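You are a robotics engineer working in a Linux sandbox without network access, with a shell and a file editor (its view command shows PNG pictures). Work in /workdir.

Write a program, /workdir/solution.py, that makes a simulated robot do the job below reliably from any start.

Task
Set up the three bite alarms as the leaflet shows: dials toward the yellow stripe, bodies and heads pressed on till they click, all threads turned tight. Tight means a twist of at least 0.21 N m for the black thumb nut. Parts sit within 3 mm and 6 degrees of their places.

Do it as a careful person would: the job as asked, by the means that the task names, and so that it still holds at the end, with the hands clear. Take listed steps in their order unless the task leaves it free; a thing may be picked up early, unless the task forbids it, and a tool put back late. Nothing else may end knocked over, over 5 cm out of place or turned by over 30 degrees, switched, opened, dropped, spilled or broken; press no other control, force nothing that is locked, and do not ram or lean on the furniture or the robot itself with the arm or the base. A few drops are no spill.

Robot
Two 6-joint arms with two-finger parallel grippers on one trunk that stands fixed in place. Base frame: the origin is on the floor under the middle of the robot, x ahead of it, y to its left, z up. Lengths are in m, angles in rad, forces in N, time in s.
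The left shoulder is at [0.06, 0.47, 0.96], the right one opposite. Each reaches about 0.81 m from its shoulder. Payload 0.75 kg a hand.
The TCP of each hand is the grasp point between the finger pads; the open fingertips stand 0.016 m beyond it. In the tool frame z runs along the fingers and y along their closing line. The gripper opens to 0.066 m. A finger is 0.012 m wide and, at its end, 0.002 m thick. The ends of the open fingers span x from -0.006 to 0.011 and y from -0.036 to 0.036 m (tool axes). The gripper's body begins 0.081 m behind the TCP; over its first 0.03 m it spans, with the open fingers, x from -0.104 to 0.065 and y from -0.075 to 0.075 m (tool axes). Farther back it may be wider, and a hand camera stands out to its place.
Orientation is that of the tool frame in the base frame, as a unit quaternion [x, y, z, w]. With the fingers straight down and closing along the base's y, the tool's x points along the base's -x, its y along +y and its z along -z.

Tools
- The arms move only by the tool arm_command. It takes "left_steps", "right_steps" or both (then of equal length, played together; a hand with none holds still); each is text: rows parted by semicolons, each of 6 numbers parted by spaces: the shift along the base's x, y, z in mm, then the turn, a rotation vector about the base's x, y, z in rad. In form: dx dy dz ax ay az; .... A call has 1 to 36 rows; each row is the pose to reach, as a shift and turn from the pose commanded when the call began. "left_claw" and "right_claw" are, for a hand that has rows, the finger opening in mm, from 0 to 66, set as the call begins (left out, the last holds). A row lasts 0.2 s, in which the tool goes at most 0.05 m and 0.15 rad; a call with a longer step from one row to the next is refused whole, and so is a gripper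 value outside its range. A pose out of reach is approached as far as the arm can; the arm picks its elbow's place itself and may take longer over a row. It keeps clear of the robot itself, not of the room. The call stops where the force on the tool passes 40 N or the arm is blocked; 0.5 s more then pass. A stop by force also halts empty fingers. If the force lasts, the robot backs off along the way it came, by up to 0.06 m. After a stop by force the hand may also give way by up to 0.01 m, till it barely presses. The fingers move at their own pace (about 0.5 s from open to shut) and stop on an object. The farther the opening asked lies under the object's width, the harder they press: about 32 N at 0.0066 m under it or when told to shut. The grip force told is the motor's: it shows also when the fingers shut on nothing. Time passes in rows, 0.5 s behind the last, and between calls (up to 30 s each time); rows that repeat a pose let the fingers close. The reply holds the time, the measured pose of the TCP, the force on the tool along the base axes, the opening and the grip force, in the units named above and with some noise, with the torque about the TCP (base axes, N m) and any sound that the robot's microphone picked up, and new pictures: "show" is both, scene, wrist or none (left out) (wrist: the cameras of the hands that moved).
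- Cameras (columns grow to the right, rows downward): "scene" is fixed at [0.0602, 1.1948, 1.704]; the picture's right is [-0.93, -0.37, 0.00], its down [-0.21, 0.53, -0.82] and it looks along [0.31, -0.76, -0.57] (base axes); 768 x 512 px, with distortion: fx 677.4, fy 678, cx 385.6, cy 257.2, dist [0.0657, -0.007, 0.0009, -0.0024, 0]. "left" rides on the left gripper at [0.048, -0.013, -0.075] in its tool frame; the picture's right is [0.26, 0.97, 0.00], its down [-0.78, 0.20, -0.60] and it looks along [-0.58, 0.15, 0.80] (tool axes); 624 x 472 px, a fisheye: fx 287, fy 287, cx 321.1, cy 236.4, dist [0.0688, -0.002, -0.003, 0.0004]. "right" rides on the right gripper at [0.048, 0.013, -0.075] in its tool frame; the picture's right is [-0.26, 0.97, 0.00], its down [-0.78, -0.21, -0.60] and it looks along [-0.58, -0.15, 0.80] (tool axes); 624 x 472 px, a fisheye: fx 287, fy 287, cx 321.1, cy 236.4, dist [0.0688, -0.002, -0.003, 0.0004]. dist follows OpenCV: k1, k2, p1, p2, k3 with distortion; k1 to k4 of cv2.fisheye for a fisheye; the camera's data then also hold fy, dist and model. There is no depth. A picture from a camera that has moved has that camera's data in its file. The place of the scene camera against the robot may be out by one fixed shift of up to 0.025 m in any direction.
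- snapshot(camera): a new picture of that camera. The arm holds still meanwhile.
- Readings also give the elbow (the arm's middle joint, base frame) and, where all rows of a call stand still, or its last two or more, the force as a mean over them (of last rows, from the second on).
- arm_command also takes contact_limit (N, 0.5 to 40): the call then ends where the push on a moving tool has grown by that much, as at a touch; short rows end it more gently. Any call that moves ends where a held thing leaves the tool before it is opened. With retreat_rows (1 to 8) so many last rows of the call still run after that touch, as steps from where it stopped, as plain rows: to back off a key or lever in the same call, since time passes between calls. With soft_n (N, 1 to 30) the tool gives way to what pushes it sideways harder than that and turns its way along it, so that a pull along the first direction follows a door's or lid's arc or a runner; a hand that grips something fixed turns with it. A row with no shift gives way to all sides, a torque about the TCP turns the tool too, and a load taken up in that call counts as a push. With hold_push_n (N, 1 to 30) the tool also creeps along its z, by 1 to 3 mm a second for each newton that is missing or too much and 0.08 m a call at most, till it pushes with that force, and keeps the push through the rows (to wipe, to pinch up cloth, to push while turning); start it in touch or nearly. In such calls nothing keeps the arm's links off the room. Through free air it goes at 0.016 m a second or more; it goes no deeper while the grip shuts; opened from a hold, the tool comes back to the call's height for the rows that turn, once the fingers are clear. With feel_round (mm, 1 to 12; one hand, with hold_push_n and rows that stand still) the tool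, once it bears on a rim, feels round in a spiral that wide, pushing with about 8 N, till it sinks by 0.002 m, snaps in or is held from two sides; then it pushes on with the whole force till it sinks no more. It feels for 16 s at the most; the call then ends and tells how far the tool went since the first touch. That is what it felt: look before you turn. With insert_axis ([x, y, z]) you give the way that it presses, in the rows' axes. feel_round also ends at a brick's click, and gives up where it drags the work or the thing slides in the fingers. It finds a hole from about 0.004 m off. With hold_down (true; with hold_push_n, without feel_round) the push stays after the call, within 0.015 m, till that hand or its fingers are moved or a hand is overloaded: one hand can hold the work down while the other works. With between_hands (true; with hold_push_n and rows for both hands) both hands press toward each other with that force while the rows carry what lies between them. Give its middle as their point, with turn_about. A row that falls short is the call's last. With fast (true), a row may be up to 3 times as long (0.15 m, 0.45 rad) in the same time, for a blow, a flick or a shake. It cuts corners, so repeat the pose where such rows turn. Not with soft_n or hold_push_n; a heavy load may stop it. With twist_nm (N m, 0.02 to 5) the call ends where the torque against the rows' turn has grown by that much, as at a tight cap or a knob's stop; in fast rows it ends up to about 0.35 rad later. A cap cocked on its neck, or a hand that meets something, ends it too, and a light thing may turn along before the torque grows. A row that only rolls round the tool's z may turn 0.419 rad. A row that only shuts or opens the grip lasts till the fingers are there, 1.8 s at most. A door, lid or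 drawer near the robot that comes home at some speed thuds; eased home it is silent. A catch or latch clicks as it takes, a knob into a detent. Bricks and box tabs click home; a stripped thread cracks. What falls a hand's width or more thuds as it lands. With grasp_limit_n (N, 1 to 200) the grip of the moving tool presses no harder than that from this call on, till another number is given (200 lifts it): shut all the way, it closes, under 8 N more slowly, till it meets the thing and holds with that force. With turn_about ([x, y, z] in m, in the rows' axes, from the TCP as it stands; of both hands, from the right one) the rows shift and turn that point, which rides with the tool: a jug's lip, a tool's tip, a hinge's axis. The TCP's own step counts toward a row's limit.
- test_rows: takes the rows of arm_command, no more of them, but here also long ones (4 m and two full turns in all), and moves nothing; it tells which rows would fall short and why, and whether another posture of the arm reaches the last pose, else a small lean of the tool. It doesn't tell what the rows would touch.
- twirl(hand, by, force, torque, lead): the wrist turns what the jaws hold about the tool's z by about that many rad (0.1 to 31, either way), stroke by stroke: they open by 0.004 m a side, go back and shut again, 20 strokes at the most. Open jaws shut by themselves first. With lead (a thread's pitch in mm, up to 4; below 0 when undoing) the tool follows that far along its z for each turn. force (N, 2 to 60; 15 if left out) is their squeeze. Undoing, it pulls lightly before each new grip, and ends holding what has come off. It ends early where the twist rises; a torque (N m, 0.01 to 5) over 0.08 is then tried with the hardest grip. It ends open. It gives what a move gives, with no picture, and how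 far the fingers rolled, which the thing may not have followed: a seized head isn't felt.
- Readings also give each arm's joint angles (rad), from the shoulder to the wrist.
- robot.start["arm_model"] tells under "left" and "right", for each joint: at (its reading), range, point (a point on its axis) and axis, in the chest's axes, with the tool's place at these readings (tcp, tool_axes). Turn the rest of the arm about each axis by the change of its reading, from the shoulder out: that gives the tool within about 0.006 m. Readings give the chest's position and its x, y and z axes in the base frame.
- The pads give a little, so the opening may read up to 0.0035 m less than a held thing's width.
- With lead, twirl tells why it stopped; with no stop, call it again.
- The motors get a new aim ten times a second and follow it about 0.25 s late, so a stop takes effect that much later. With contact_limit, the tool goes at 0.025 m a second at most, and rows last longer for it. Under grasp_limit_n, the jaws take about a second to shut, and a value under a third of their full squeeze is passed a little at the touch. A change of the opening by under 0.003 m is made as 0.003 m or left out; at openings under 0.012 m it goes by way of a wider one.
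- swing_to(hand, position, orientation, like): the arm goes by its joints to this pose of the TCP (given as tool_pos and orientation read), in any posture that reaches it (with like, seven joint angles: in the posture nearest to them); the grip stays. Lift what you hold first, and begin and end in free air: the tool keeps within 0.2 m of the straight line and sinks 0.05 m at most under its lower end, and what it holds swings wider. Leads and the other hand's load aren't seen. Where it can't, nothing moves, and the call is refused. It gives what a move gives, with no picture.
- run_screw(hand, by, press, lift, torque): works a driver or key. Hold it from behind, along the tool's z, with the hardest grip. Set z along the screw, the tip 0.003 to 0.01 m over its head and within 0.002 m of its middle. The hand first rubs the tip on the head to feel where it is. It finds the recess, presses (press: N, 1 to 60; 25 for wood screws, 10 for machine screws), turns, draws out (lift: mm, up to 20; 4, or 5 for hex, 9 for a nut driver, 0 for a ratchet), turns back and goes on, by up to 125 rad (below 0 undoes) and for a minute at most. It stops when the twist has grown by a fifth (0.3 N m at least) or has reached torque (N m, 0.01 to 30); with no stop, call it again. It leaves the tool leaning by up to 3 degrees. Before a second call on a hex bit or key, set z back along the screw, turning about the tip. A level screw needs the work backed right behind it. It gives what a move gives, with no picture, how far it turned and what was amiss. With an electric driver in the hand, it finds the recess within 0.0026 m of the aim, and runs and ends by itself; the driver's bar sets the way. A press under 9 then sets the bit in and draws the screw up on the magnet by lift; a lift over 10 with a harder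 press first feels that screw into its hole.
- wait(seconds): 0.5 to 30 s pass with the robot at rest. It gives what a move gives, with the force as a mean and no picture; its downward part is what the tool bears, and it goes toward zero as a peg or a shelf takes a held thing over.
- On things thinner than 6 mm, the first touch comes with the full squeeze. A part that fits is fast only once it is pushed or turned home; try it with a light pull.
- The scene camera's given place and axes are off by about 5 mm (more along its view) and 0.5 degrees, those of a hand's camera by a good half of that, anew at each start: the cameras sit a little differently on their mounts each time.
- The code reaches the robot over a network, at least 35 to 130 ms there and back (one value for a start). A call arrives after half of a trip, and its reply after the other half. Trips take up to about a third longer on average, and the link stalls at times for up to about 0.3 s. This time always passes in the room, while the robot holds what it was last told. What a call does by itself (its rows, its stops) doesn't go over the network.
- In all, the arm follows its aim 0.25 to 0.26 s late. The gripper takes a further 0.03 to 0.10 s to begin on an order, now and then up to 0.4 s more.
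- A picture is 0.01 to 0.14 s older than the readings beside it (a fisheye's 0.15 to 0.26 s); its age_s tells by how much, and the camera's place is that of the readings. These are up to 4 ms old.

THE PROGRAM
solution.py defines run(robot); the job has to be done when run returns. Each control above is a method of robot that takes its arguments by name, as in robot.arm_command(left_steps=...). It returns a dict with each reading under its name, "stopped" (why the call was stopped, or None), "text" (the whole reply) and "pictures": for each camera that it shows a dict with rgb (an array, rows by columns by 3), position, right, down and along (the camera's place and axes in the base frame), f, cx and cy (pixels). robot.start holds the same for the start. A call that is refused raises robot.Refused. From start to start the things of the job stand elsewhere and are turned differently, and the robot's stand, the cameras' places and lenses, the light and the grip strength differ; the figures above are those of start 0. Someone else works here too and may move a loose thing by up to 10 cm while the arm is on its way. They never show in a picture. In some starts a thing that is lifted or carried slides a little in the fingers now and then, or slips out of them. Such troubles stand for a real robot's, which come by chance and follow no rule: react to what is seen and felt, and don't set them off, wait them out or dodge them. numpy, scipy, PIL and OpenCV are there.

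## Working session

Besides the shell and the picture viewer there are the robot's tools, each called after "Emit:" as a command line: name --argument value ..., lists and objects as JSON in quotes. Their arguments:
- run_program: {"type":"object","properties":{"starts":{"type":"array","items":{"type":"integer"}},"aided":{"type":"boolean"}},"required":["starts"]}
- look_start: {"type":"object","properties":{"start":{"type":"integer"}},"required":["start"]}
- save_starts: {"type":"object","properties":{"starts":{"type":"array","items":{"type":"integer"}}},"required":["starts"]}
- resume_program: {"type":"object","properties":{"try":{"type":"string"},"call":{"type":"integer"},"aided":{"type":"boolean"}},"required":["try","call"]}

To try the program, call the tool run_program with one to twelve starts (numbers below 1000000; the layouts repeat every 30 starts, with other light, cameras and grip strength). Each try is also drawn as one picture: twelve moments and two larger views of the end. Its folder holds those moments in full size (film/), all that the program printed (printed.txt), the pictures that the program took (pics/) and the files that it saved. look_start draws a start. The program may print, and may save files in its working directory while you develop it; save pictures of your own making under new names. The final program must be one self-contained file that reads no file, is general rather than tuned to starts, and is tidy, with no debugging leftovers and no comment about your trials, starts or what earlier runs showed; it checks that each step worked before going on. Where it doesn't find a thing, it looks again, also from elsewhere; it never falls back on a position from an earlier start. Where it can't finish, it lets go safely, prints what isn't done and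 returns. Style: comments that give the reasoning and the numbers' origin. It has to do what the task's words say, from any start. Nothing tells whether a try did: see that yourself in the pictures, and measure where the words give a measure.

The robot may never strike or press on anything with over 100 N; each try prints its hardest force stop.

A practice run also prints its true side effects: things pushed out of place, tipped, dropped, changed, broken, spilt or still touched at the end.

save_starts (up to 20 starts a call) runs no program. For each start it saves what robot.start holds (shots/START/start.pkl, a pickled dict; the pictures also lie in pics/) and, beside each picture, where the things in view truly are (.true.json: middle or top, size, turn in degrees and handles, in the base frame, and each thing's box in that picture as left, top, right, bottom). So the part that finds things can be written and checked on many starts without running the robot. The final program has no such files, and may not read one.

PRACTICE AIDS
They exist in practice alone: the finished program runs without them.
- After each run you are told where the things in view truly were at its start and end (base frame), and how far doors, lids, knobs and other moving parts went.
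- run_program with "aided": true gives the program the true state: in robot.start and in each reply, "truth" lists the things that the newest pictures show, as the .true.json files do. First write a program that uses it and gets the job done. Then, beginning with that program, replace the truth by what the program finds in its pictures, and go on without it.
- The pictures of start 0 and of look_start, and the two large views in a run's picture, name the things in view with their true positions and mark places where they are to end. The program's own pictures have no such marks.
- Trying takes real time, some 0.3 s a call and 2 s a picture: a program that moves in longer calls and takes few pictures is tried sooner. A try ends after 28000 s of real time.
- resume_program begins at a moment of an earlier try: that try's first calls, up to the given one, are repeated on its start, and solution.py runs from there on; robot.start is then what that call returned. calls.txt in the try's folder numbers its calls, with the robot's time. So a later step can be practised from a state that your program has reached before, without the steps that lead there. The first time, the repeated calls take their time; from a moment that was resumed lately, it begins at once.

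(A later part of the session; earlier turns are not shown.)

```bash
cd /workdir; cat src/i_planning.py src/j_skills.py
```

```text
# ---------------------------------------------------------------------------
# Planning: which hand takes a thing how, and by which way it travels
# ---------------------------------------------------------------------------

class Grasp:
    """The tool's pose in a thing's frame, and the thing's width between the fingers."""

    def __init__(self, height, width, heading, tilt):
        self.pose = Pose(height * MM * EZ, pointing(tilt * DEG, heading * DEG)) @ Pose(-PINCH)
        self.width, self.tilt, self.height, self.heading = width * MM, tilt, height, heading
        self.opening = min(self.width + 0.022, OPEN)


def grasps(heights, widths):
    """Grasps at these heights (mm), with the width (mm) for each heading (degrees)."""
    return [Grasp(height, width, heading, tilt) for height in heights
            for heading, width in widths.items() for tilt in range(10, 71, 5)]


def shortfall(value, good):
    return max(0.0, 1 - value / good) ** 2


class Space:
    """The free room for an arm's hand among these points of the things."""

    def __init__(self, arm, points):
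        self.arm, self.points = arm, points

    def clearance(self, tool, gap, load=None):
        """Distance of the hand from the things; with a load, also of that and from the table."""
        near = self.points[np.linalg.norm(self.points - tool @ (0, 0, -0.08), axis=1) < 0.28]
        shape = hand(round(gap / MM))
        # The fingertips may come right down to the table.
        least = (tool @ shape.cloud[shape.cloud[:, 2] < 0])[:, 2].min()
        if len(near):
            least = min(least, shape.distance(tool.inv @ near))
        if load:
            pose = tool @ self.arm.grip
            least = min(least, (pose @ load.shape.cloud)[:, 2].min(),
                        load.shape.distance(pose.inv @ self.points))
        return least

    def strain(self, tool):
        """A cost for holding this pose: high near a straight elbow or wrist, endless beyond."""
        q = self.arm.joints(tool)
        # Nearer to straight than this, the robot's own solver falls short of the rows.
        if q is None or q[2] - CRANK < 0.3 or q[4] < 0.3:
            return np.inf
        # A wrist nearer than 0.22 m brings the gripper's body against the robot's own.
        if (tool @ (0, 0, -HAND))[0] < 0.22:
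            return np.inf
        # A hard press needs an aim about 0.07 rad beyond where the shoulder stands.
        spare = np.abs(self.arm.limits - q[:, None]).min() - 0.07
        return (6 * shortfall(q[2] - CRANK, 0.8) + 3 * shortfall(q[4], 0.8) + 2 * shortfall(spare, 0.12)
                + 4 * (spare < 0) + 0.1 * q[3] ** 2 + 0.02 * q[5] ** 4)

    def cost(self, pose, hold, opening, rise):
        """What it costs to take or leave a thing at `pose`, with a straight way `rise` above it."""
        tool = pose @ hold
        cost = self.strain(tool)
        if cost == np.inf:
            return cost
        cost = max(cost, self.strain(tool + rise * EZ))
        # The camera should see the thing's foot: the picture ends 0.8 rad from its middle.
        _, down, ahead = (tool @ self.arm.mount).inv @ (pose.p - 0.01 * EZ)
        cost += 2 * ramp(math.atan2(-down, ahead), 0.65, 0.95)
        # The leaflet stands behind the parts, so the hand had best not reach far past them.
        cost += 4 * ramp((tool @ hand(66).cloud)[:, 0].max(), 0.70, 0.76)
        for where in (tool, backed(tool), tool + rise * EZ):
            if cost < np.inf:
                clearance = self.clearance(where, opening)
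                cost += 2 * shortfall(clearance, 0.02) if clearance > 0.003 else np.inf
        return cost if self.strain(backed(tool)) < np.inf else np.inf

    def route(self, goal, gap):
        """Joint angles to pass on the way to the angles `goal`, if possible 15 mm clear of everything."""
        arm = self.arm
        ends = [arm.tool, arm.tool_at(goal)]
        leeway = [self.clearance(end, gap, arm.load) for end in ends]

        @functools.lru_cache(None)
        def margin(a, b):
            """By how much the straight joint move keeps its distance; near the ends less will do."""
            a, b = np.array(a), np.array(b)
            count = int(np.abs(b - a).max() / 0.04) + 2
            tools = [arm.tool_at(q) for q in np.linspace(a, b, count)]
            return min(self.clearance(tool, gap, arm.load) - min(
                0.015, *(room - 0.002 + 0.15 * np.linalg.norm(tool.p - end.p)
                         for room, end in zip(leeway, ends))) for tool in tools)

        def detours(end, q):
            inward, back = unit((arm.shoulder - end.p) * (1, 1, 0)), unit(end.R[:, 2] * (-1, -1, 0))
            for shift in [up * EZ + far * inward for up, far in (
                    (0.04, 0), (0.02, 0.05), (0.08, 0.03), (0.03, 0.12), (0.14, 0.08), (0.12, 0.2),
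                    (0.22, 0.15))] + [0.01 * EZ + 0.06 * back, 0.04 * EZ + 0.1 * back]:
                if self.strain(end + shift) < np.inf:
                    yield tuple(arm.joints(end + shift))
            yield tuple(q)

        routes = sorted(([tuple(arm.q), a, b, tuple(goal)] for a in detours(ends[0], arm.q)
                         for b in detours(ends[1], goal)),
                        key=lambda route: np.linalg.norm(np.diff(route, axis=0), axis=1).sum())
        for least, route in itertools.product((0, -0.004, -0.008), routes):
            if all(margin(*leg) >= least for leg in (route[0:2], route[2:4], route[1:3])):
                return [np.array(b) for a, b in zip(route, route[1:]) if a != b]
        raise Trouble('no free way')


def backed(tool):
    """Where the open hand stands before a grasp and after letting go: 45 mm back along its fingers."""
    return tool @ Pose(-0.045 * EZ)


def options(arms, points, thing, pose, rise):
    """(cost, arm, grasp) for each way to hold the thing at this pose, the cheapest first."""
    found = [(Space(arm, points).cost(pose, grasp.pose, grasp.opening, rise), arm, grasp)
             for arm in arms for grasp in thing.grasps]
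    return sorted((option for option in found if option[0] < np.inf), key=lambda option: option[0])


def varied(found):
    """The cheapest two options of each of the four best pairs of arm and heading."""
    kinds = {}
    for option in found:
        kinds.setdefault((option[1], option[2].heading), []).append(option)
    return [option for same in list(kinds.values())[:4] for option in same[:2]]


def free_spots(points, thing, half_width):
    """Poses on the table in front of the stand, with room for the fingers around them."""
    rows = np.arange(0.025 - half_width, 0.03 + half_width, 0.05)
    for x, y in itertools.product((0.33, 0.38, 0.43, 0.48), rows):
        if np.linalg.norm(points[:, :2] - (x, y), axis=1).min() > min(thing.shape.radius / 2, 0.02) + 0.03:
            for yaw in (-25, 0, 25):
                spot = upright(x, y, 0, yaw * DEG)
                if thing.shape.distance(spot.inv @ points) > 0.02:
                    yield spot


def best_at(spot, found, points, weight=1):
    """The option that costs least if its grasp must also serve at this spot."""
    return min(((weight * cost + Space(arm, points).cost(spot, grasp.pose, grasp.opening, 0.03), arm, grasp)
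                for cost, arm, grasp in found), key=lambda option: option[0])


def plan(room, thing, places, rise):
    """The next carry toward one of `places`: (cost, thing, arm, grasp, where it ends).

    No hand reaches both the far parts and all of the stand, and a grasp steep enough to get
    between other parts is too steep for the stand.  The thing is then put down on the way.
    """
    points = room.points([thing])
    takes = options(room.arms, points, thing, thing.pose, thing.lift)
    leaves = {place: options(room.arms, points, thing, place, rise) for place in places}
    # Placing needs the better posture, so it counts twice.
    plans = [(first + 2 * last, thing, arm, grasp, place) for first, arm, grasp in takes for place in places
             for last, other, same in leaves[place] if other is arm and same is grasp]
    leaves = sorted(sum(leaves.values(), []), key=lambda option: option[0])
    direct = min((carry[0] for carry in plans), default=np.inf)
    if takes and leaves and direct > takes[0][0] + 2 * leaves[0][0] + thing.risk:
        for spot in free_spots(points, thing, 0.225):
            first, arm, grasp = best_at(spot, varied(takes), points)
            if first < np.inf:
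                last = best_at(spot, varied(leaves), points, 2)[0]
                plans.append((first + last + thing.risk, thing, arm, grasp, spot))
    return min(plans, key=lambda carry: carry[0], default=(np.inf, thing, None, None, None))


def plan_aside(room, thing, other):
    """A carry, as above, to a spot where the thing is easy to take and out of the way to `other`."""
    points = room.points([thing])
    takes = varied(options(room.arms, points, thing, thing.pose, thing.lift))
    points = np.vstack([points, room.finished_stand()])
    ways = options(room.arms, room.points(room.loose()), other, other.pose, other.lift)[:6]
    reserved = np.vstack([points] + [other.pose @ backed(grasp.pose) @ hand(66).cloud for _, _, grasp in ways])
    # Most parts go onto the stand with the fingers about 55 degrees off upright.
    later = [(0, arm, grasp) for arm in room.arms for grasp in thing.grasps
             if grasp.heading == 0 and grasp.tilt == 55]
    plans = []
    for spot in free_spots(reserved[reserved[:, 2] < 0.12], thing, 0.425) if takes else ():
        first, arm, grasp = best_at(spot, takes, points)
        plans.append((first + min(best_at(spot, later, points)[0], 3) + 2 * abs(spot.p[1]),
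                      thing, arm, grasp, spot))
    return min(plans, key=lambda carry: carry[0], default=(np.inf, thing, None, None, None))
# ---------------------------------------------------------------------------
# Handling: looking round, taking, carrying and putting down
# ---------------------------------------------------------------------------

# Where an arm looks from: x and y (toward its own side) of the TCP, its height, the tilt and the roll.
# Together the pictures cover all that the arm can reach, and each spot from two sides.
VIEWS = ((0.40, 0.05, 0.22, 12, 0), (0.27, 0.15, 0.20, 0, 0), (0.42, 0.24, 0.21, 10, 0),
         (0.42, 0.44, 0.21, 10, 0), (0.54, 0.34, 0.21, 12, 0), (0.29, 0.40, 0.20, 0, 0),
         (0.53, 0.17, 0.23, 28, 0), (0.55, 0.52, 0.22, 12, 0),
         (0.64, 0.28, 0.19, 35, 150), (0.50, 0.18, 0.19, 30, 150), (0.58, 0.46, 0.19, 30, 150))
REST = (0.30, 0.52, 0.28, 10, 0)


class Hands:
    def __init__(self, robot):
        self.room = Room(robot)
        self.arms = self.room.arms
        for arm in self.arms:
            arm.swing(self.posture(arm, REST))
        self.busy = None   # the arm that is away from its rest

    @staticmethod
    def posture(arm, view):
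        x, y, z, tilt, roll = view
        return joints_for(Pose(np.array([x, arm.side * y, z]) - arm.shoulder,
                               pointing(tilt * DEG) @ about_z(arm.side * roll * DEG)))

    def look(self, arm):
        """Take in the picture that ended the arm's last move."""
        thing = arm.load
        if thing and arm.gap < 0.003:
            x, y, _ = (arm.tool @ arm.grip).p
            thing.pose, thing.held, thing.doubted, arm.load = upright(x, y, 0), False, True, None
            self.room.belief.assume(thing, standing(10, 10))
            raise Trouble('the %s slipped out of the fingers' % thing.name)
        self.room.see(arm)

    def move(self, arm, tool, **options):
        arm.go(tool, show=True, **options)
        self.look(arm)

    def travel(self, arm, q, look=True):
        """Take the arm to the joint angles q, clear of the things, with the other one at rest."""
        if self.busy not in (None, arm):
            self.park(self.busy)
        self.busy = arm
        for _ in range(3):
            route = Space(arm, self.room.points()).route(q, arm.gap if arm.load else OPEN)
            arm.follow(route, claw=None if arm.load else OPEN, show=look)
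            if look:
                self.look(arm)
            if not arm.stopped:
                return
        raise Trouble('the %s arm was stopped on its way' % arm.name)

    def park(self, arm):
        self.travel(arm, self.posture(arm, REST), look=False)
        self.busy = None

    def survey(self):
        """Look from place after place until everything has been found."""
        for views in (VIEWS[:5], VIEWS[5:]):
            for arm in sorted(self.arms, key=lambda arm: arm is not self.busy):
                for view in views:
                    if not all(thing.pose for thing in self.room.things):
                        self.travel(arm, self.posture(arm, view))

    def find(self, thing):
        """Look for a thing gone astray, first from where its last place shows best."""
        def remoteness(option):
            arm, view = option
            # The camera looks at the table about 0.12 m ahead of the fingers.
            ahead = np.array([view[0] + 0.12 * (view[4] == 0), arm.side * view[1]])
            return np.linalg.norm(ahead - thing.pose.p[:2]) if thing.pose else -arm.side

        for count, (arm, view) in enumerate(sorted(itertools.product(self.arms, VIEWS), key=remoteness)):
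            if thing not in self.room.astray():
                return
            if count == 6:
                thing.pose = None   # it may be anywhere
            self.travel(arm, self.posture(arm, view))
        if thing in self.room.astray():
            raise Trouble('the %s is nowhere to be seen' % thing.name)

    def take(self, arm, thing, grasp):
        planned = thing.pose

        def goal():
            """The tool's pose for the grasp, as long as the thing stays where the plan has it."""
            if thing.doubted or np.linalg.norm(thing.pose @ thing.shape.middle
                                               - planned @ thing.shape.middle) > 0.012:
                raise Trouble('the %s is not where it was' % thing.name)
            return thing.pose @ grasp.pose

        self.travel(arm, arm.reach(backed(goal())))
        thing.doubted |= thing.state != 'seen'
        self.move(arm, goal(), claw=grasp.opening)
        try:
            for _ in range(3):
                off = (goal() @ Pose(PINCH)) - (arm.tool @ Pose(PINCH))
                # Along the pads the grasp must be right; across them the fingers centre the thing.
                if (np.abs(off[:3] @ arm.tool.R) < (0.002, 0.003, 0.0025)).all() and angle_of(off) < 2.5:
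                    break
                self.move(arm, goal())
            arm.set_claw(0, 5)
            # The pads give, so the opening reads up to 3.5 mm under the width.
            if not -0.005 < arm.gap - grasp.width < 0.002:
                raise Trouble('the fingers missed the %s' % thing.name)
        except Trouble:
            self.draw_back(arm, grasp.opening)
            raise
        # The fingers centre the thing and square it up to their pads.
        slip = (arm.tool.inv @ thing.pose @ grasp.pose) - Pose()
        arm.grip = (Pose() + slip * (1, 0, 1, 0, 1, 0)) @ grasp.pose.inv
        arm.load, arm.grip_cov, thing.held = thing, spread(2, 3), True
        self.move(arm, arm.tool + thing.lift * EZ)

    def draw_back(self, arm, gap):
        """Open the fingers, which takes them up to four rows, and draw them back."""
        arm.send([arm.neutral], rest=1)
        self.move(arm, backed(arm.tool), claw=gap, wait=4)

    def let_go(self, arm, pose, base=None):
        """Leave the held thing at this pose, on the table or on a base, and look at it."""
        thing = arm.load
        thing.pose, thing.held, arm.load = pose, False, None
        if base:
            self.room.belief.tie(thing, base, spread((1, 1, 2), 1.5))
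        else:
            self.room.belief.assume(thing, standing(3, 3))
        self.draw_back(arm, arm.gap + 0.018)

    def put_down(self, arm, spot):
        self.travel(arm, arm.reach((spot + 0.015 * EZ) @ arm.grip.inv))
        for depth in (0.002, 0.005, 0.008):
            self.move(arm, (spot + -depth * EZ) @ arm.grip.inv, push=1)
            pose = arm.tool @ arm.grip
            if pose.p[2] < 0.002:
                break
        self.let_go(arm, upright(*pose.p[:2], 0, pose.yaw))

    def set_aside(self, arm):
        """Put the held thing on the best free spot that can be reached with the grip as it is."""
        space = Space(arm, self.room.points())
        spot = min(free_spots(space.points, arm.load, 0.425), default=None,
                   key=lambda spot: space.cost(spot, arm.grip.inv, arm.gap + 0.018, 0.03))
        if not spot:
            raise Trouble('no room to put the %s down' % arm.load.name)
        self.put_down(arm, spot)
```

```bash
cd /workdir; cat src/k_mounting.py src/z_job.py; cat dev/harness.py dev/mk.sh dev/build.py
```

```text
# ---------------------------------------------------------------------------
# Mounting: getting a held part into its place and making it fast
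# ---------------------------------------------------------------------------

# Offsets (mm, along the view and across it) of one try after another; distance is seen least well.
PECKS = ((0, 0), (0, 0), (-1.5, 0), (1.5, 0), (0, 1), (0, -1), (-3, 0), (3, 0), (-1.5, -1), (1.5, 1),
         (-1.5, 1), (1.5, -1), (0, 2), (0, -2))

# N m.  The joints' friction reads up to 0.2 on a free nut; the task asks for 0.21.
TWIST = 0.25
PITCH = 1.25 * MM   # of the studs' M8 thread


class Place:
    """Where a part belongs: at `seat` on its base, after going `depth` mm into or over it.

    It may first touch something at `mouth` mm over the seat.
    """

    def __init__(self, base, seat, depth, mouth=None):
        self.base, self.seat = base, seat
        self.depth, self.mouth = depth * MM, (mouth or depth) * MM

    @property
    def pose(self):
        return self.base.pose @ self.seat

    def guides(self, pose):
        """Whether a part at this pose is in line with the place, as well as a picture can tell."""
        off = pose - self.pose
        return np.linalg.norm(off[:2]) < 0.0055 and angle_of(off) < 6

    def holds(self, pose, within=0.0045):
        return self.guides(pose) and (pose - self.pose)[2] < within


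class Fitter(Hands):
    @staticmethod
    def over(arm, place, height):
        """The tool's pose that holds the load this high over its place."""
        return (place.pose + height * EZ) @ arm.grip.inv

    def offset(self, arm, place):
        """Look, and tell how the load lies from its place.  A touch may have shifted the grip."""
        arm.grip_cov = arm.grip_cov + spread(0.5, 1)
        self.look(arm)
        return (arm.tool @ arm.grip) - place.pose

    def hover(self, arm, place):
        self.travel(arm, arm.reach(self.over(arm, place, place.mouth + 0.016)))
        for _ in range(3):
            off = (arm.tool @ arm.grip) - place.pose
            if np.linalg.norm(off[:2]) < 0.003 and angle_of(off) < 2:
                return
            self.move(arm, self.over(arm, place, place.mouth + 0.008))

    def enter(self, arm, place):
        """Peck the load into its place: down lightly, to and fro on the rim, look, and up again."""
        self.hover(arm, place)
        ahead = unit(arm.tool.R[:, 2] * (1, 1, 0))
        across = np.cross(EZ, ahead)
        # Only toward the shoulder and back is the arm stiff enough to slide a thing on the rim.
        outward = unit((arm.tool.p - arm.shoulder) * (1, 1, 0))
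        top, bias, error, clicks = place.mouth - place.depth, np.zeros(3), np.zeros(3), arm.clicks
        for far, aside in PECKS:
            shift = (far * ahead + aside * across) * MM + error
            rim = self.over(arm, place, place.depth) + (shift + bias)
            path = [rim + (top + 0.005) * EZ] + [rim + (out * outward + up * EZ) * MM for out, up in (
                (0, 2), (1, -2.5), (-2.5, -3), (0, -3.5))]
            arm.follow([arm.reach(tool) for tool in path], push=3, slow=3, show=True)
            off = self.offset(arm, place)
            height = off[2] - error[2]
            if arm.clicks > clicks or (height < place.depth - min(0.0035, place.depth / 3)
                                       and place.guides(arm.tool @ arm.grip + -error)):
                return
            # Where it landed off its aim, the next aim makes up for half of that.
            bias = np.clip(bias + 0.5 * (shift - off[:3]) * (1, 1, 0), -0.003, 0.003)
            # It stands on the rim, so more height than that is an error of distance in the picture.
            top = min(0, place.mouth - place.depth, key=lambda top: abs(place.depth + top - height))
            sight = (arm.tool @ arm.grip).p - arm.eye.p
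            excess = np.clip(off[2] - place.depth - top - 0.0015, 0, 0.006)
            error = excess * sight / min(sight[2], -0.7 * np.linalg.norm(sight))
        raise Trouble('the %s does not go in' % arm.load.name)

    def press(self, arm, place, force, **options):
        """Press toward the seat.  The aim only ever goes down, or the part might come out again."""
        arm.send([arm.pressing(arm.reach(self.over(arm, place, 0)), force)], rest=3, **options)

    def leave(self, arm, place, clicked=False):
        """Let go of a part that is in its place, and see that it stays there."""
        thing = arm.load
        self.let_go(arm, arm.tool @ arm.grip, place.base)
        if not clicked and thing.state == 'seen' and not place.holds(thing.pose):
            raise Trouble('the %s does not sit right' % thing.name)
        thing.place = place

    def seat(self, arm, place):
        """Posts, bar and batteries only slide home, but may sit tight: press until they go no deeper."""
        self.enter(arm, place)
        last = np.inf
        for force, within in ((6, 0), (13, 0.0015), (20, 0.003), (26, 0.0045)):
            self.press(arm, place, force, show=True)
            height = self.offset(arm, place)[2]
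            if not place.guides(arm.tool @ arm.grip):
                break
            if place.holds(arm.tool @ arm.grip, within) and last - height < 0.001:
                return self.leave(arm, place)
            last = height
        raise Trouble('the %s does not go home' % arm.load.name)

    def snap(self, arm, place):
        """Bodies and heads click at 5 to 25 N; the push grows until one is heard."""
        clicks = arm.clicks
        self.enter(arm, place)
        for force in (10, 16, 21, 26, 30, 34):
            if arm.clicks == clicks and not arm.stopped:
                self.press(arm, place, force)
        arm.send([arm.neutral], show=True)
        self.offset(arm, place)
        if arm.clicks == clicks:
            raise Trouble('the %s does not click' % arm.load.name)
        self.leave(arm, place, clicked=True)

    def screw(self, arm, place):
        """Set the nut on its stud and turn it tight."""
        nut = arm.load
        self.enter(arm, place)
        self.let_go(arm, Pose(np.r_[place.pose.p[:2], (arm.tool @ arm.grip).p[2]]), place.base)
        nut.place = place
        for _ in range(3):
            # Once its thread has taken, the nut must not be lifted: the post would come along.
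            if nut.state == 'missed' or not place.holds(Pose(nut.pose.p, place.pose.R), place.depth - 0.002):
                nut.place = None
                raise Trouble('the nut is not on its stud')
            if self.tighten(arm, nut):
                return
        raise Defeat('the nut does not get tight')

    def sweep(self, arm, nut):
        """The tilt that lets the hand swing farthest round the nut, and that swing's headings."""
        space = Space(arm, self.room.points([nut] + self.room.posts))
        best = []
        for tilt in range(30, 66, 5):
            grasps = [Grasp(12, 30, heading, tilt) for heading in range(100, -101, -5)]
            for free, run in itertools.groupby(grasps, lambda grasp: space.cost(
                    Pose(nut.place.pose.p + 0.004 * EZ), grasp.pose, 0.046, 0) < 5):
                best = max(best, list(run) * int(free), key=len)
        if len(best) < 5:
            raise Defeat('no room to turn the nut')
        return best

    def stroke(self, arm, nut, grasps, back, show):
        """Grip the nut, swing through these grasps, and back open.  Tells if the nut held against it."""
        def arc(some, sink=0.0):
            return [arm.reach(Pose(nut.pose.p - sink * EZ) @ grasp.pose) for grasp in some]

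        arm.set_claw(0, 2)
        arm.follow(arc(grasps[2::2] + grasps[-1:], 0.001), push=0, twist_nm=TWIST)
        held = arm.twist > TWIST or 'torque' in (arm.stopped or '')
        heading = np.arctan2(arm.tool.R[1, 2], arm.tool.R[0, 2]) / DEG
        self.room.belief.loosen(nut, spread((0.1, 0.1, 0.5), 0.1))
        arm.send([arm.neutral], claw=0.046, rest=2)
        way = [grasp for grasp in back[::-2] if grasp.heading > heading] + back[:1]
        arm.follow(arc(way), show=show or held)
        if show or held:
            self.look(arm)
        return held

    def tighten(self, arm, nut):
        """The tool cannot stand upright this far out, so the whole hand swings round the nut.

        The nut is tight when it is down, sinks no more, and has held three times against the hardest
        grip.  Fingers that slip on it wander off, so those strokes are short.
        """
        grasps = self.sweep(arm, nut)
        self.travel(arm, arm.reach(backed(Pose(nut.pose.p) @ grasps[0].pose)))
        self.move(arm, Pose(nut.pose.p) @ grasps[0].pose, claw=0.046)
        holds, held, turned = [], False, 0
        limit = ((nut.pose - nut.place.pose)[2] / PITCH + 2) * 360
        while turned < limit and len(holds) < 3:
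            some = grasps[:9] if held else grasps
            before, turned = turned, turned + some[0].heading - some[-1].heading
            low = (nut.pose - nut.place.pose)[2] < 0.0025
            held = self.stroke(arm, nut, some, grasps, low or turned // 360 > before // 360)
            height = (nut.pose - nut.place.pose)[2]
            holds = [old for old in holds if old - height < 0.0006] + [height] * int(held and height < 0.0025)
        self.move(arm, backed(arm.tool))
        return len(holds) >= 3
# ---------------------------------------------------------------------------
# The job, in the leaflet's order
# ---------------------------------------------------------------------------

def turns(count, y, z):
    """A seat at y and z (mm) on its base, in each of the turns that look alike."""
    return [upright(0, y * MM, z * MM, 2 * np.pi * k / count) for k in range(count)]


class Job(Fitter):
    def steps(self):
        """Name, the things that will do, their places, and the way to mount them."""
        room = self.room
        for side, y in zip(('left', 'right'), POSTS_Y):
            yield side + ' post', room.posts, [Place(room.plate, s, 32) for s in turns(4, y, 8)], self.seat
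        yield 'bar', [room.bar], [Place(room.plate, s, 27.5) for s in turns(1, 0, 108)], self.seat
        for side, post in zip(('left', 'right'), sorted(room.posts, key=lambda post: -post.pose.p[1])):
            yield side + ' nut', room.nuts, [Place(post, s, 14) for s in turns(12, 0, 114)], self.screw
        for colour, body in room.bodies.items():
            seats = turns(1, PEGS_Y[colour], 13.8)
            yield body.name, [body], [Place(room.bar, s, 14) for s in seats], self.snap
        for colour, body in room.bodies.items():
            yield colour + ' battery', room.batteries, [Place(body, s, 26) for s in turns(1, 0, 40.6)], self.seat
        for colour, head in room.heads.items():
            # The head passes over the battery, which stands 22 mm out of the collar.
            seats = turns(1, 0, 62.7)
            yield head.name, [head], [Place(room.bodies[colour], s, 4, 26) for s in seats], self.snap

    def carry(self, cost, thing, arm, grasp, goal):
        if cost == np.inf:
            raise Trouble('no way to take the %s' % thing.name)
        self.take(arm, thing, grasp)
        self.put_down(arm, goal)

    def ease(self, thing, points):
        """The least cost of taking the thing where it stands, among these points."""
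        return min([9] + [option[0] for option in options(self.arms, points, thing, thing.pose, thing.lift)])

    def make_way(self):
        """Move out the parts that the finished stand would shut in, nearest to the robot first."""
        room, stand = self.room, self.room.finished_stand()
        parts = [thing for thing in room.loose() if thing.pose and thing not in room.posts + [room.bar]]
        for thing in sorted(parts, key=lambda thing: thing.pose.p[0]):
            under = thing.shape.distance((thing.pose + thing.lift * EZ).inv @ stand) < 0.03
            if under or any(self.ease(thing, np.vstack([points, stand])) > self.ease(thing, points) + 1
                            for points in (room.points(room.loose()), room.points([thing]))):
                self.find(thing)
                self.unblock(thing)
                self.carry(*plan_aside(room, thing, room.bar))

    def unblock(self, thing):
        """If loose neighbours leave the fingers no room at the thing, move them aside."""
        room = self.room
        near = [other for other in room.loose() if other is not thing and other not in room.astray()
                and other.shape.distance(other.pose.inv @ thing.pose.p[None]) < 0.1]
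        for other in sorted(near, key=lambda other: self.ease(thing, room.points([thing, other]))):
            if self.ease(thing, room.points([thing])) > self.ease(thing, room.points([thing] + near)) + 4:
                carry = plan_aside(room, other, thing)
                if carry[0] < np.inf:
                    self.carry(*carry)

    def bring(self, things, places):
        """Get one of these things into a hand that can mount it; returns that arm and the place."""
        room = self.room
        for _ in range(4):
            loose = [thing for thing in things if not thing.place]
            if all(thing in room.astray() for thing in loose):
                self.find(loose[0])
            poses = [place.pose for place in places]
            carry = cost, thing, arm, grasp, goal = min(
                (plan(room, thing, poses, places[0].mouth + 0.01)
                 for thing in loose if thing not in room.astray()), key=lambda carry: carry[0])
            if cost == np.inf:
                self.unblock(thing)
            elif goal in poses:
                self.take(arm, thing, grasp)
                return arm, places[poses.index(goal)]
            else:
                self.carry(*carry)
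        raise Trouble('no way to take the %s to its place' % things[0].name)

    def recover(self):
        """After trouble, get the hands empty."""
        for arm in self.arms:
            if arm.load:
                self.move(arm, arm.tool + 0.035 * EZ)
                self.set_aside(arm)

    def insist(self, name, action):
        for _ in range(6):
            try:
                self.recover()
                return action()
            except Trouble as trouble:
                print('%s: %s' % (name, trouble))
        raise Defeat('%s did not work out' % name)

    def work(self):
        self.insist('survey', self.survey)
        self.insist('making way', self.make_way)
        for name, things, places, fasten in self.steps():
            self.insist(name, lambda: fasten(*self.bring(things, places)))
        self.park(self.busy)


def run(robot):
    Job(robot).work()
"""Dev wrapper: counts calls, logs every call and every look, saves checkpoints."""
import pickle, copy, time, io, sys, traceback, os
import numpy as np
import prog
from prog import *
np.set_printoptions(suppress=True,linewidth=200,precision=1)
class Link:
    Refused=Exception
    def __init__(s,robot,n=0): s.r,s.n,s.start,s.calls=robot,n,robot.start,[];s.Refused=getattr(robot,'Refused',Exception);s.wait=0;s.last=robot.start;s.truth=[];s.known={}
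    def __getattr__(s,name):
        if name.startswith('__'): raise AttributeError(name)
        def call(**k):
            t=time.time();r=getattr(s.r,name)(**k);s.n+=1;s.wait+=time.time()-t
            s.calls.append(dict(n=s.n,name=name,k=k,pics=list(r.get('pictures',{})),r={a:b for a,b in r.items() if a!='pictures'}));s.last=r
            if r.get('truth'): s.truth=r['truth']['things'] if isinstance(r['truth'],dict) else r['truth']
            if 'twist_nm' in k:
                h='left' if 'left_steps' in k else 'right';note('  stroke Mz %.2f gap %.1f'%(r[h+'_moment'][2],r[h+'_finger_gap']*1000),(r['stopped'] or '')[:75])
            elif r['stopped']: note('STOP',r['stopped'][:150])
            if 'out of reach' in r['text']: note('REACH',[l[-110:] for l in r['text'].splitlines() if 'out of reach' in l])
            [note('HEARD',l) for l in r['text'].splitlines() if l.startswith('heard')]
            return r
        return call
    def __reduce__(s): return (type(None),())
LINK=None;LOOKS=[];T0=time.time()
def note(*a):
    with open('notes.txt','a') as f: f.write('%3d '%LINK.n+' '.join(str(x) for x in a)+'\n')
prog.print=lambda *a:(note('PRINT',*a),print(*a))
def mm(v): return np.r_[v[:3]*1000,np.degrees(v[3:])].round(1)
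def force(arm): return np.array(arm.reply.get(arm.name+'_mean force',arm.reply[arm.name+'_ft_force']))
def wrapm(cls,name):
    def deco(f):
        g=getattr(cls,name);setattr(cls,name,lambda *a,**k:f(g,*a,**k));return f
    return deco
def truth(room,t,pose):
    '''the true entry nearest to this estimate'''
    key={'post':'post','bar':'bar','nut':'nut','battery':'battery'}.get(t.name,t.name.replace(' ',' alarm '))
    c=[x for x in LINK.truth if x['name'].endswith(key)];m=pose@t.shape.middle+TABLE*EZ
    x=min(c,key=lambda x:np.linalg.norm(m-x['centre']),default=None)
    return x if x and (t.colour or np.linalg.norm(m-x['centre'])<.04) else None
RISE={'post':.064,'bar':.014,'nut':.0085,'battery':.024,'body':.033,'head':.030}
def true_off(H,arm,place):
    t=arm.load;k=t.name.split()[-1];pose=arm.tool@arm.grip;x=truth(H.room,t,pose)
    if not x: return ''
    b=place.base;y0=.1 if H.room.plate.pose.p[1]>.075 else .05
    if b is H.room.plate: seat=np.array([.59,y0,.74])+place.seat.p
    else:
        bx=truth(H.room,b,b.pose) or LINK.known.get(b)
        if not bx: return ''
        seat=np.array(bx['centre'])-RISE[b.name.split()[-1]]*EZ+turn(((bx['yaw']+90)*DEG if k=='body' else 0)*EZ)@place.seat.p
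    off=np.array(x['centre'])-RISE[k]*EZ-seat;est=pose@(RISE[k]*EZ)-place.pose@(RISE[k]*EZ)
    return 'TRUE %s err %s t%s'%((off*1000).round(),((est-off)*1000).round(),x['tilt'])
@wrapm(Room,'see')
def see(g,room,arm):
    before={t:(t.pose,t.doubted) for t in room.things};grip=arm.grip if arm.load else None
    g(room,arm)
    for t,(p,d) in before.items():
        if t.held: continue
        if p and t.pose and np.linalg.norm(t.pose.p-p.p)>.012: note('  MOVED',t.name,p.p*1000,mm(t.pose-p),'%.2f'%t.match)
        elif t.doubted and not d and not t.place: note('  doubt',t.name,'%.2f'%t.match)
    for t in room.things:
        if t.pose and not t.held and t is not room.plate: LINK.known[t]=truth(room,t,t.pose) or LINK.known.get(t)
    if grip:
        d=(arm.grip@Pose(grip.inv@PINCH))-(grip@Pose(grip.inv@PINCH))
        if np.linalg.norm(d[:3])>.003 or angle_of(d)>4 or arm.load.state!='seen': note('  SLID',mm(d),'gap %.1f'%(arm.gap*1000),arm.load.state,'%.2f'%arm.load.match)
    LOOKS.append(dict(n=LINK.n,truth=LINK.truth,arm=arm.name,eye=arm.eye,tool=arm.tool,mount=arm.mount,gap=arm.gap,balance=arm.balance,q=arm.q,errors=arm.errors.copy(),
        load=room.things.index(arm.load) if arm.load else None,grip=arm.grip,block=room.block.pose,
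        things=[(t.name,t.pose,t.held,t.state,t.match) for t in room.things]))
@wrapm(Fitter,'offset')
def offset(g,H,arm,place):
    off=g(H,arm,place);note('  '+sys._getframe(2).f_code.co_name,mm(off),'F',force(arm),'m%.2f'%arm.load.match,'base',place.base.state,'%.2f'%place.base.match,true_off(H,arm,place));return off
@wrapm(Hands,'take')
def take(g,H,arm,thing,grasp):
    note('take',thing.name,arm.name,grasp.heading,grasp.tilt,grasp.height,(thing.pose.p*1000).round());g(H,arm,thing,grasp)
    note('  took gap %.1f'%(arm.gap*1000),mm(arm.grip-grasp.pose.inv),'m%.2f'%thing.match)
@wrapm(Hands,'put_down')
def put_down(g,H,arm,spot):
    t=arm.load;g(H,arm,spot);note('  put',(spot.p*1000).round(),mm(t.pose-spot),t.state,'%.2f'%t.match)
@wrapm(Fitter,'leave')
def leave(g,H,arm,place,**k):
    t=arm.load
    try: g(H,arm,place,**k)
    finally: note('  left',mm(t.pose-place.pose),t.state,'%.2f'%t.match)
@wrapm(Fitter,'sweep')
def sweep(g,H,arm,nut):
    r=g(H,arm,nut);note('  sweep',r[0].tilt,r[0].heading,r[-1].heading);return r
@wrapm(Hands,'look')
def look(g,H,arm):
    g(H,arm);f=sys._getframe(2)
    if f.f_code.co_name=='stroke': n=f.f_locals['nut'];x=truth(H.room,n,n.pose);note('  nut',mm(n.pose-n.place.pose)[:3],n.state,'%.2f'%n.match,*((x['centre'][2],x['yaw']) if x else ()))
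UNTIL=[None]
@wrapm(Job,'insist')
def insist(g,H,name,*a):
    H.__dict__.setdefault('done',[])
    if name in H.done: return
    if name==UNTIL[0]: raise SystemExit
    note('==',name,'clock %.0f real %.0f wait %.0f'%(LINK.last['clock'],time.time()-T0,LINK.wait));g(H,name,*a);H.done.append(name);checkpoint(H,name);end()
def checkpoint(job,name):
    keep=[a.reply for a in job.arms];sh=[(t.shape,t.grasps) for t in job.room.things]
    for a in job.arms: a.picture=None;a.reply={k:v for k,v in a.reply.items() if k!='pictures'}
    for t in job.room.things: t.shape=t.grasps=None
    pickle.dump((LINK.n,job),open('cp_%03d_%s.pkl'%(LINK.n,name.replace(' ','_')),'wb'))
    for a,r in zip(job.arms,keep): a.reply=r
    for t,x in zip(job.room.things,sh): t.shape,t.grasps=x
def begin(robot,cp=None):
    global LINK
    LINK=Link(robot)
    if not cp: return LINK,Job(LINK)
    LINK.n,job=pickle.load(open(cp,'rb'))
    job.room.robot=LINK
    for a in job.arms: a.robot=LINK
    fresh=Room.__new__(Room)
    _m=Room.mount_camera;Room.mount_camera=lambda *a:None
    class R: start=pickle.load(open('/workdir/shots/0/start.pkl','rb'))
    fresh.__init__(R);Room.mount_camera=_m
    for a,b in zip(job.room.things+[job.room.block]+job.arms,fresh.things+[fresh.block]+fresh.arms):
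        for k,v in vars(b).items():
            if k in('shape','grasps','rests') or not hasattr(a,k): setattr(a,k,v)
    return LINK,job
def end():
    pickle.dump(dict(looks=LOOKS,calls=LINK.calls),open('log.pkl','wb'))
def main(robot,cp=None,until=None):
    UNTIL[0]=until;link,job=begin(robot,cp)
    try: job.work()
    except SystemExit: pass
    except Exception: note(traceback.format_exc());print(traceback.format_exc()[-400:])
    note('== end clock %.0f real %.0f wait %.0f'%(LINK.last['clock'],time.time()-T0,LINK.wait));end()
#!/bin/bash
# mk.sh [checkpoint [until]] : dev solution with the logging harness
cd /workdir; python dev/build.py
cat > solution.py <<F
import sys;sys.path.insert(0,'/workdir/dev')
from harness import main
def run(robot): main(robot,'${1:+/workdir/$1}' or None,'$2' or None)
F
import glob
def build():
    return '\n\n'.join(open(f).read() for f in sorted(glob.glob('/workdir/src/[a-z]_*.py')))
if __name__=='__main__': open('/workdir/dev/prog.py','w').write(build())
```

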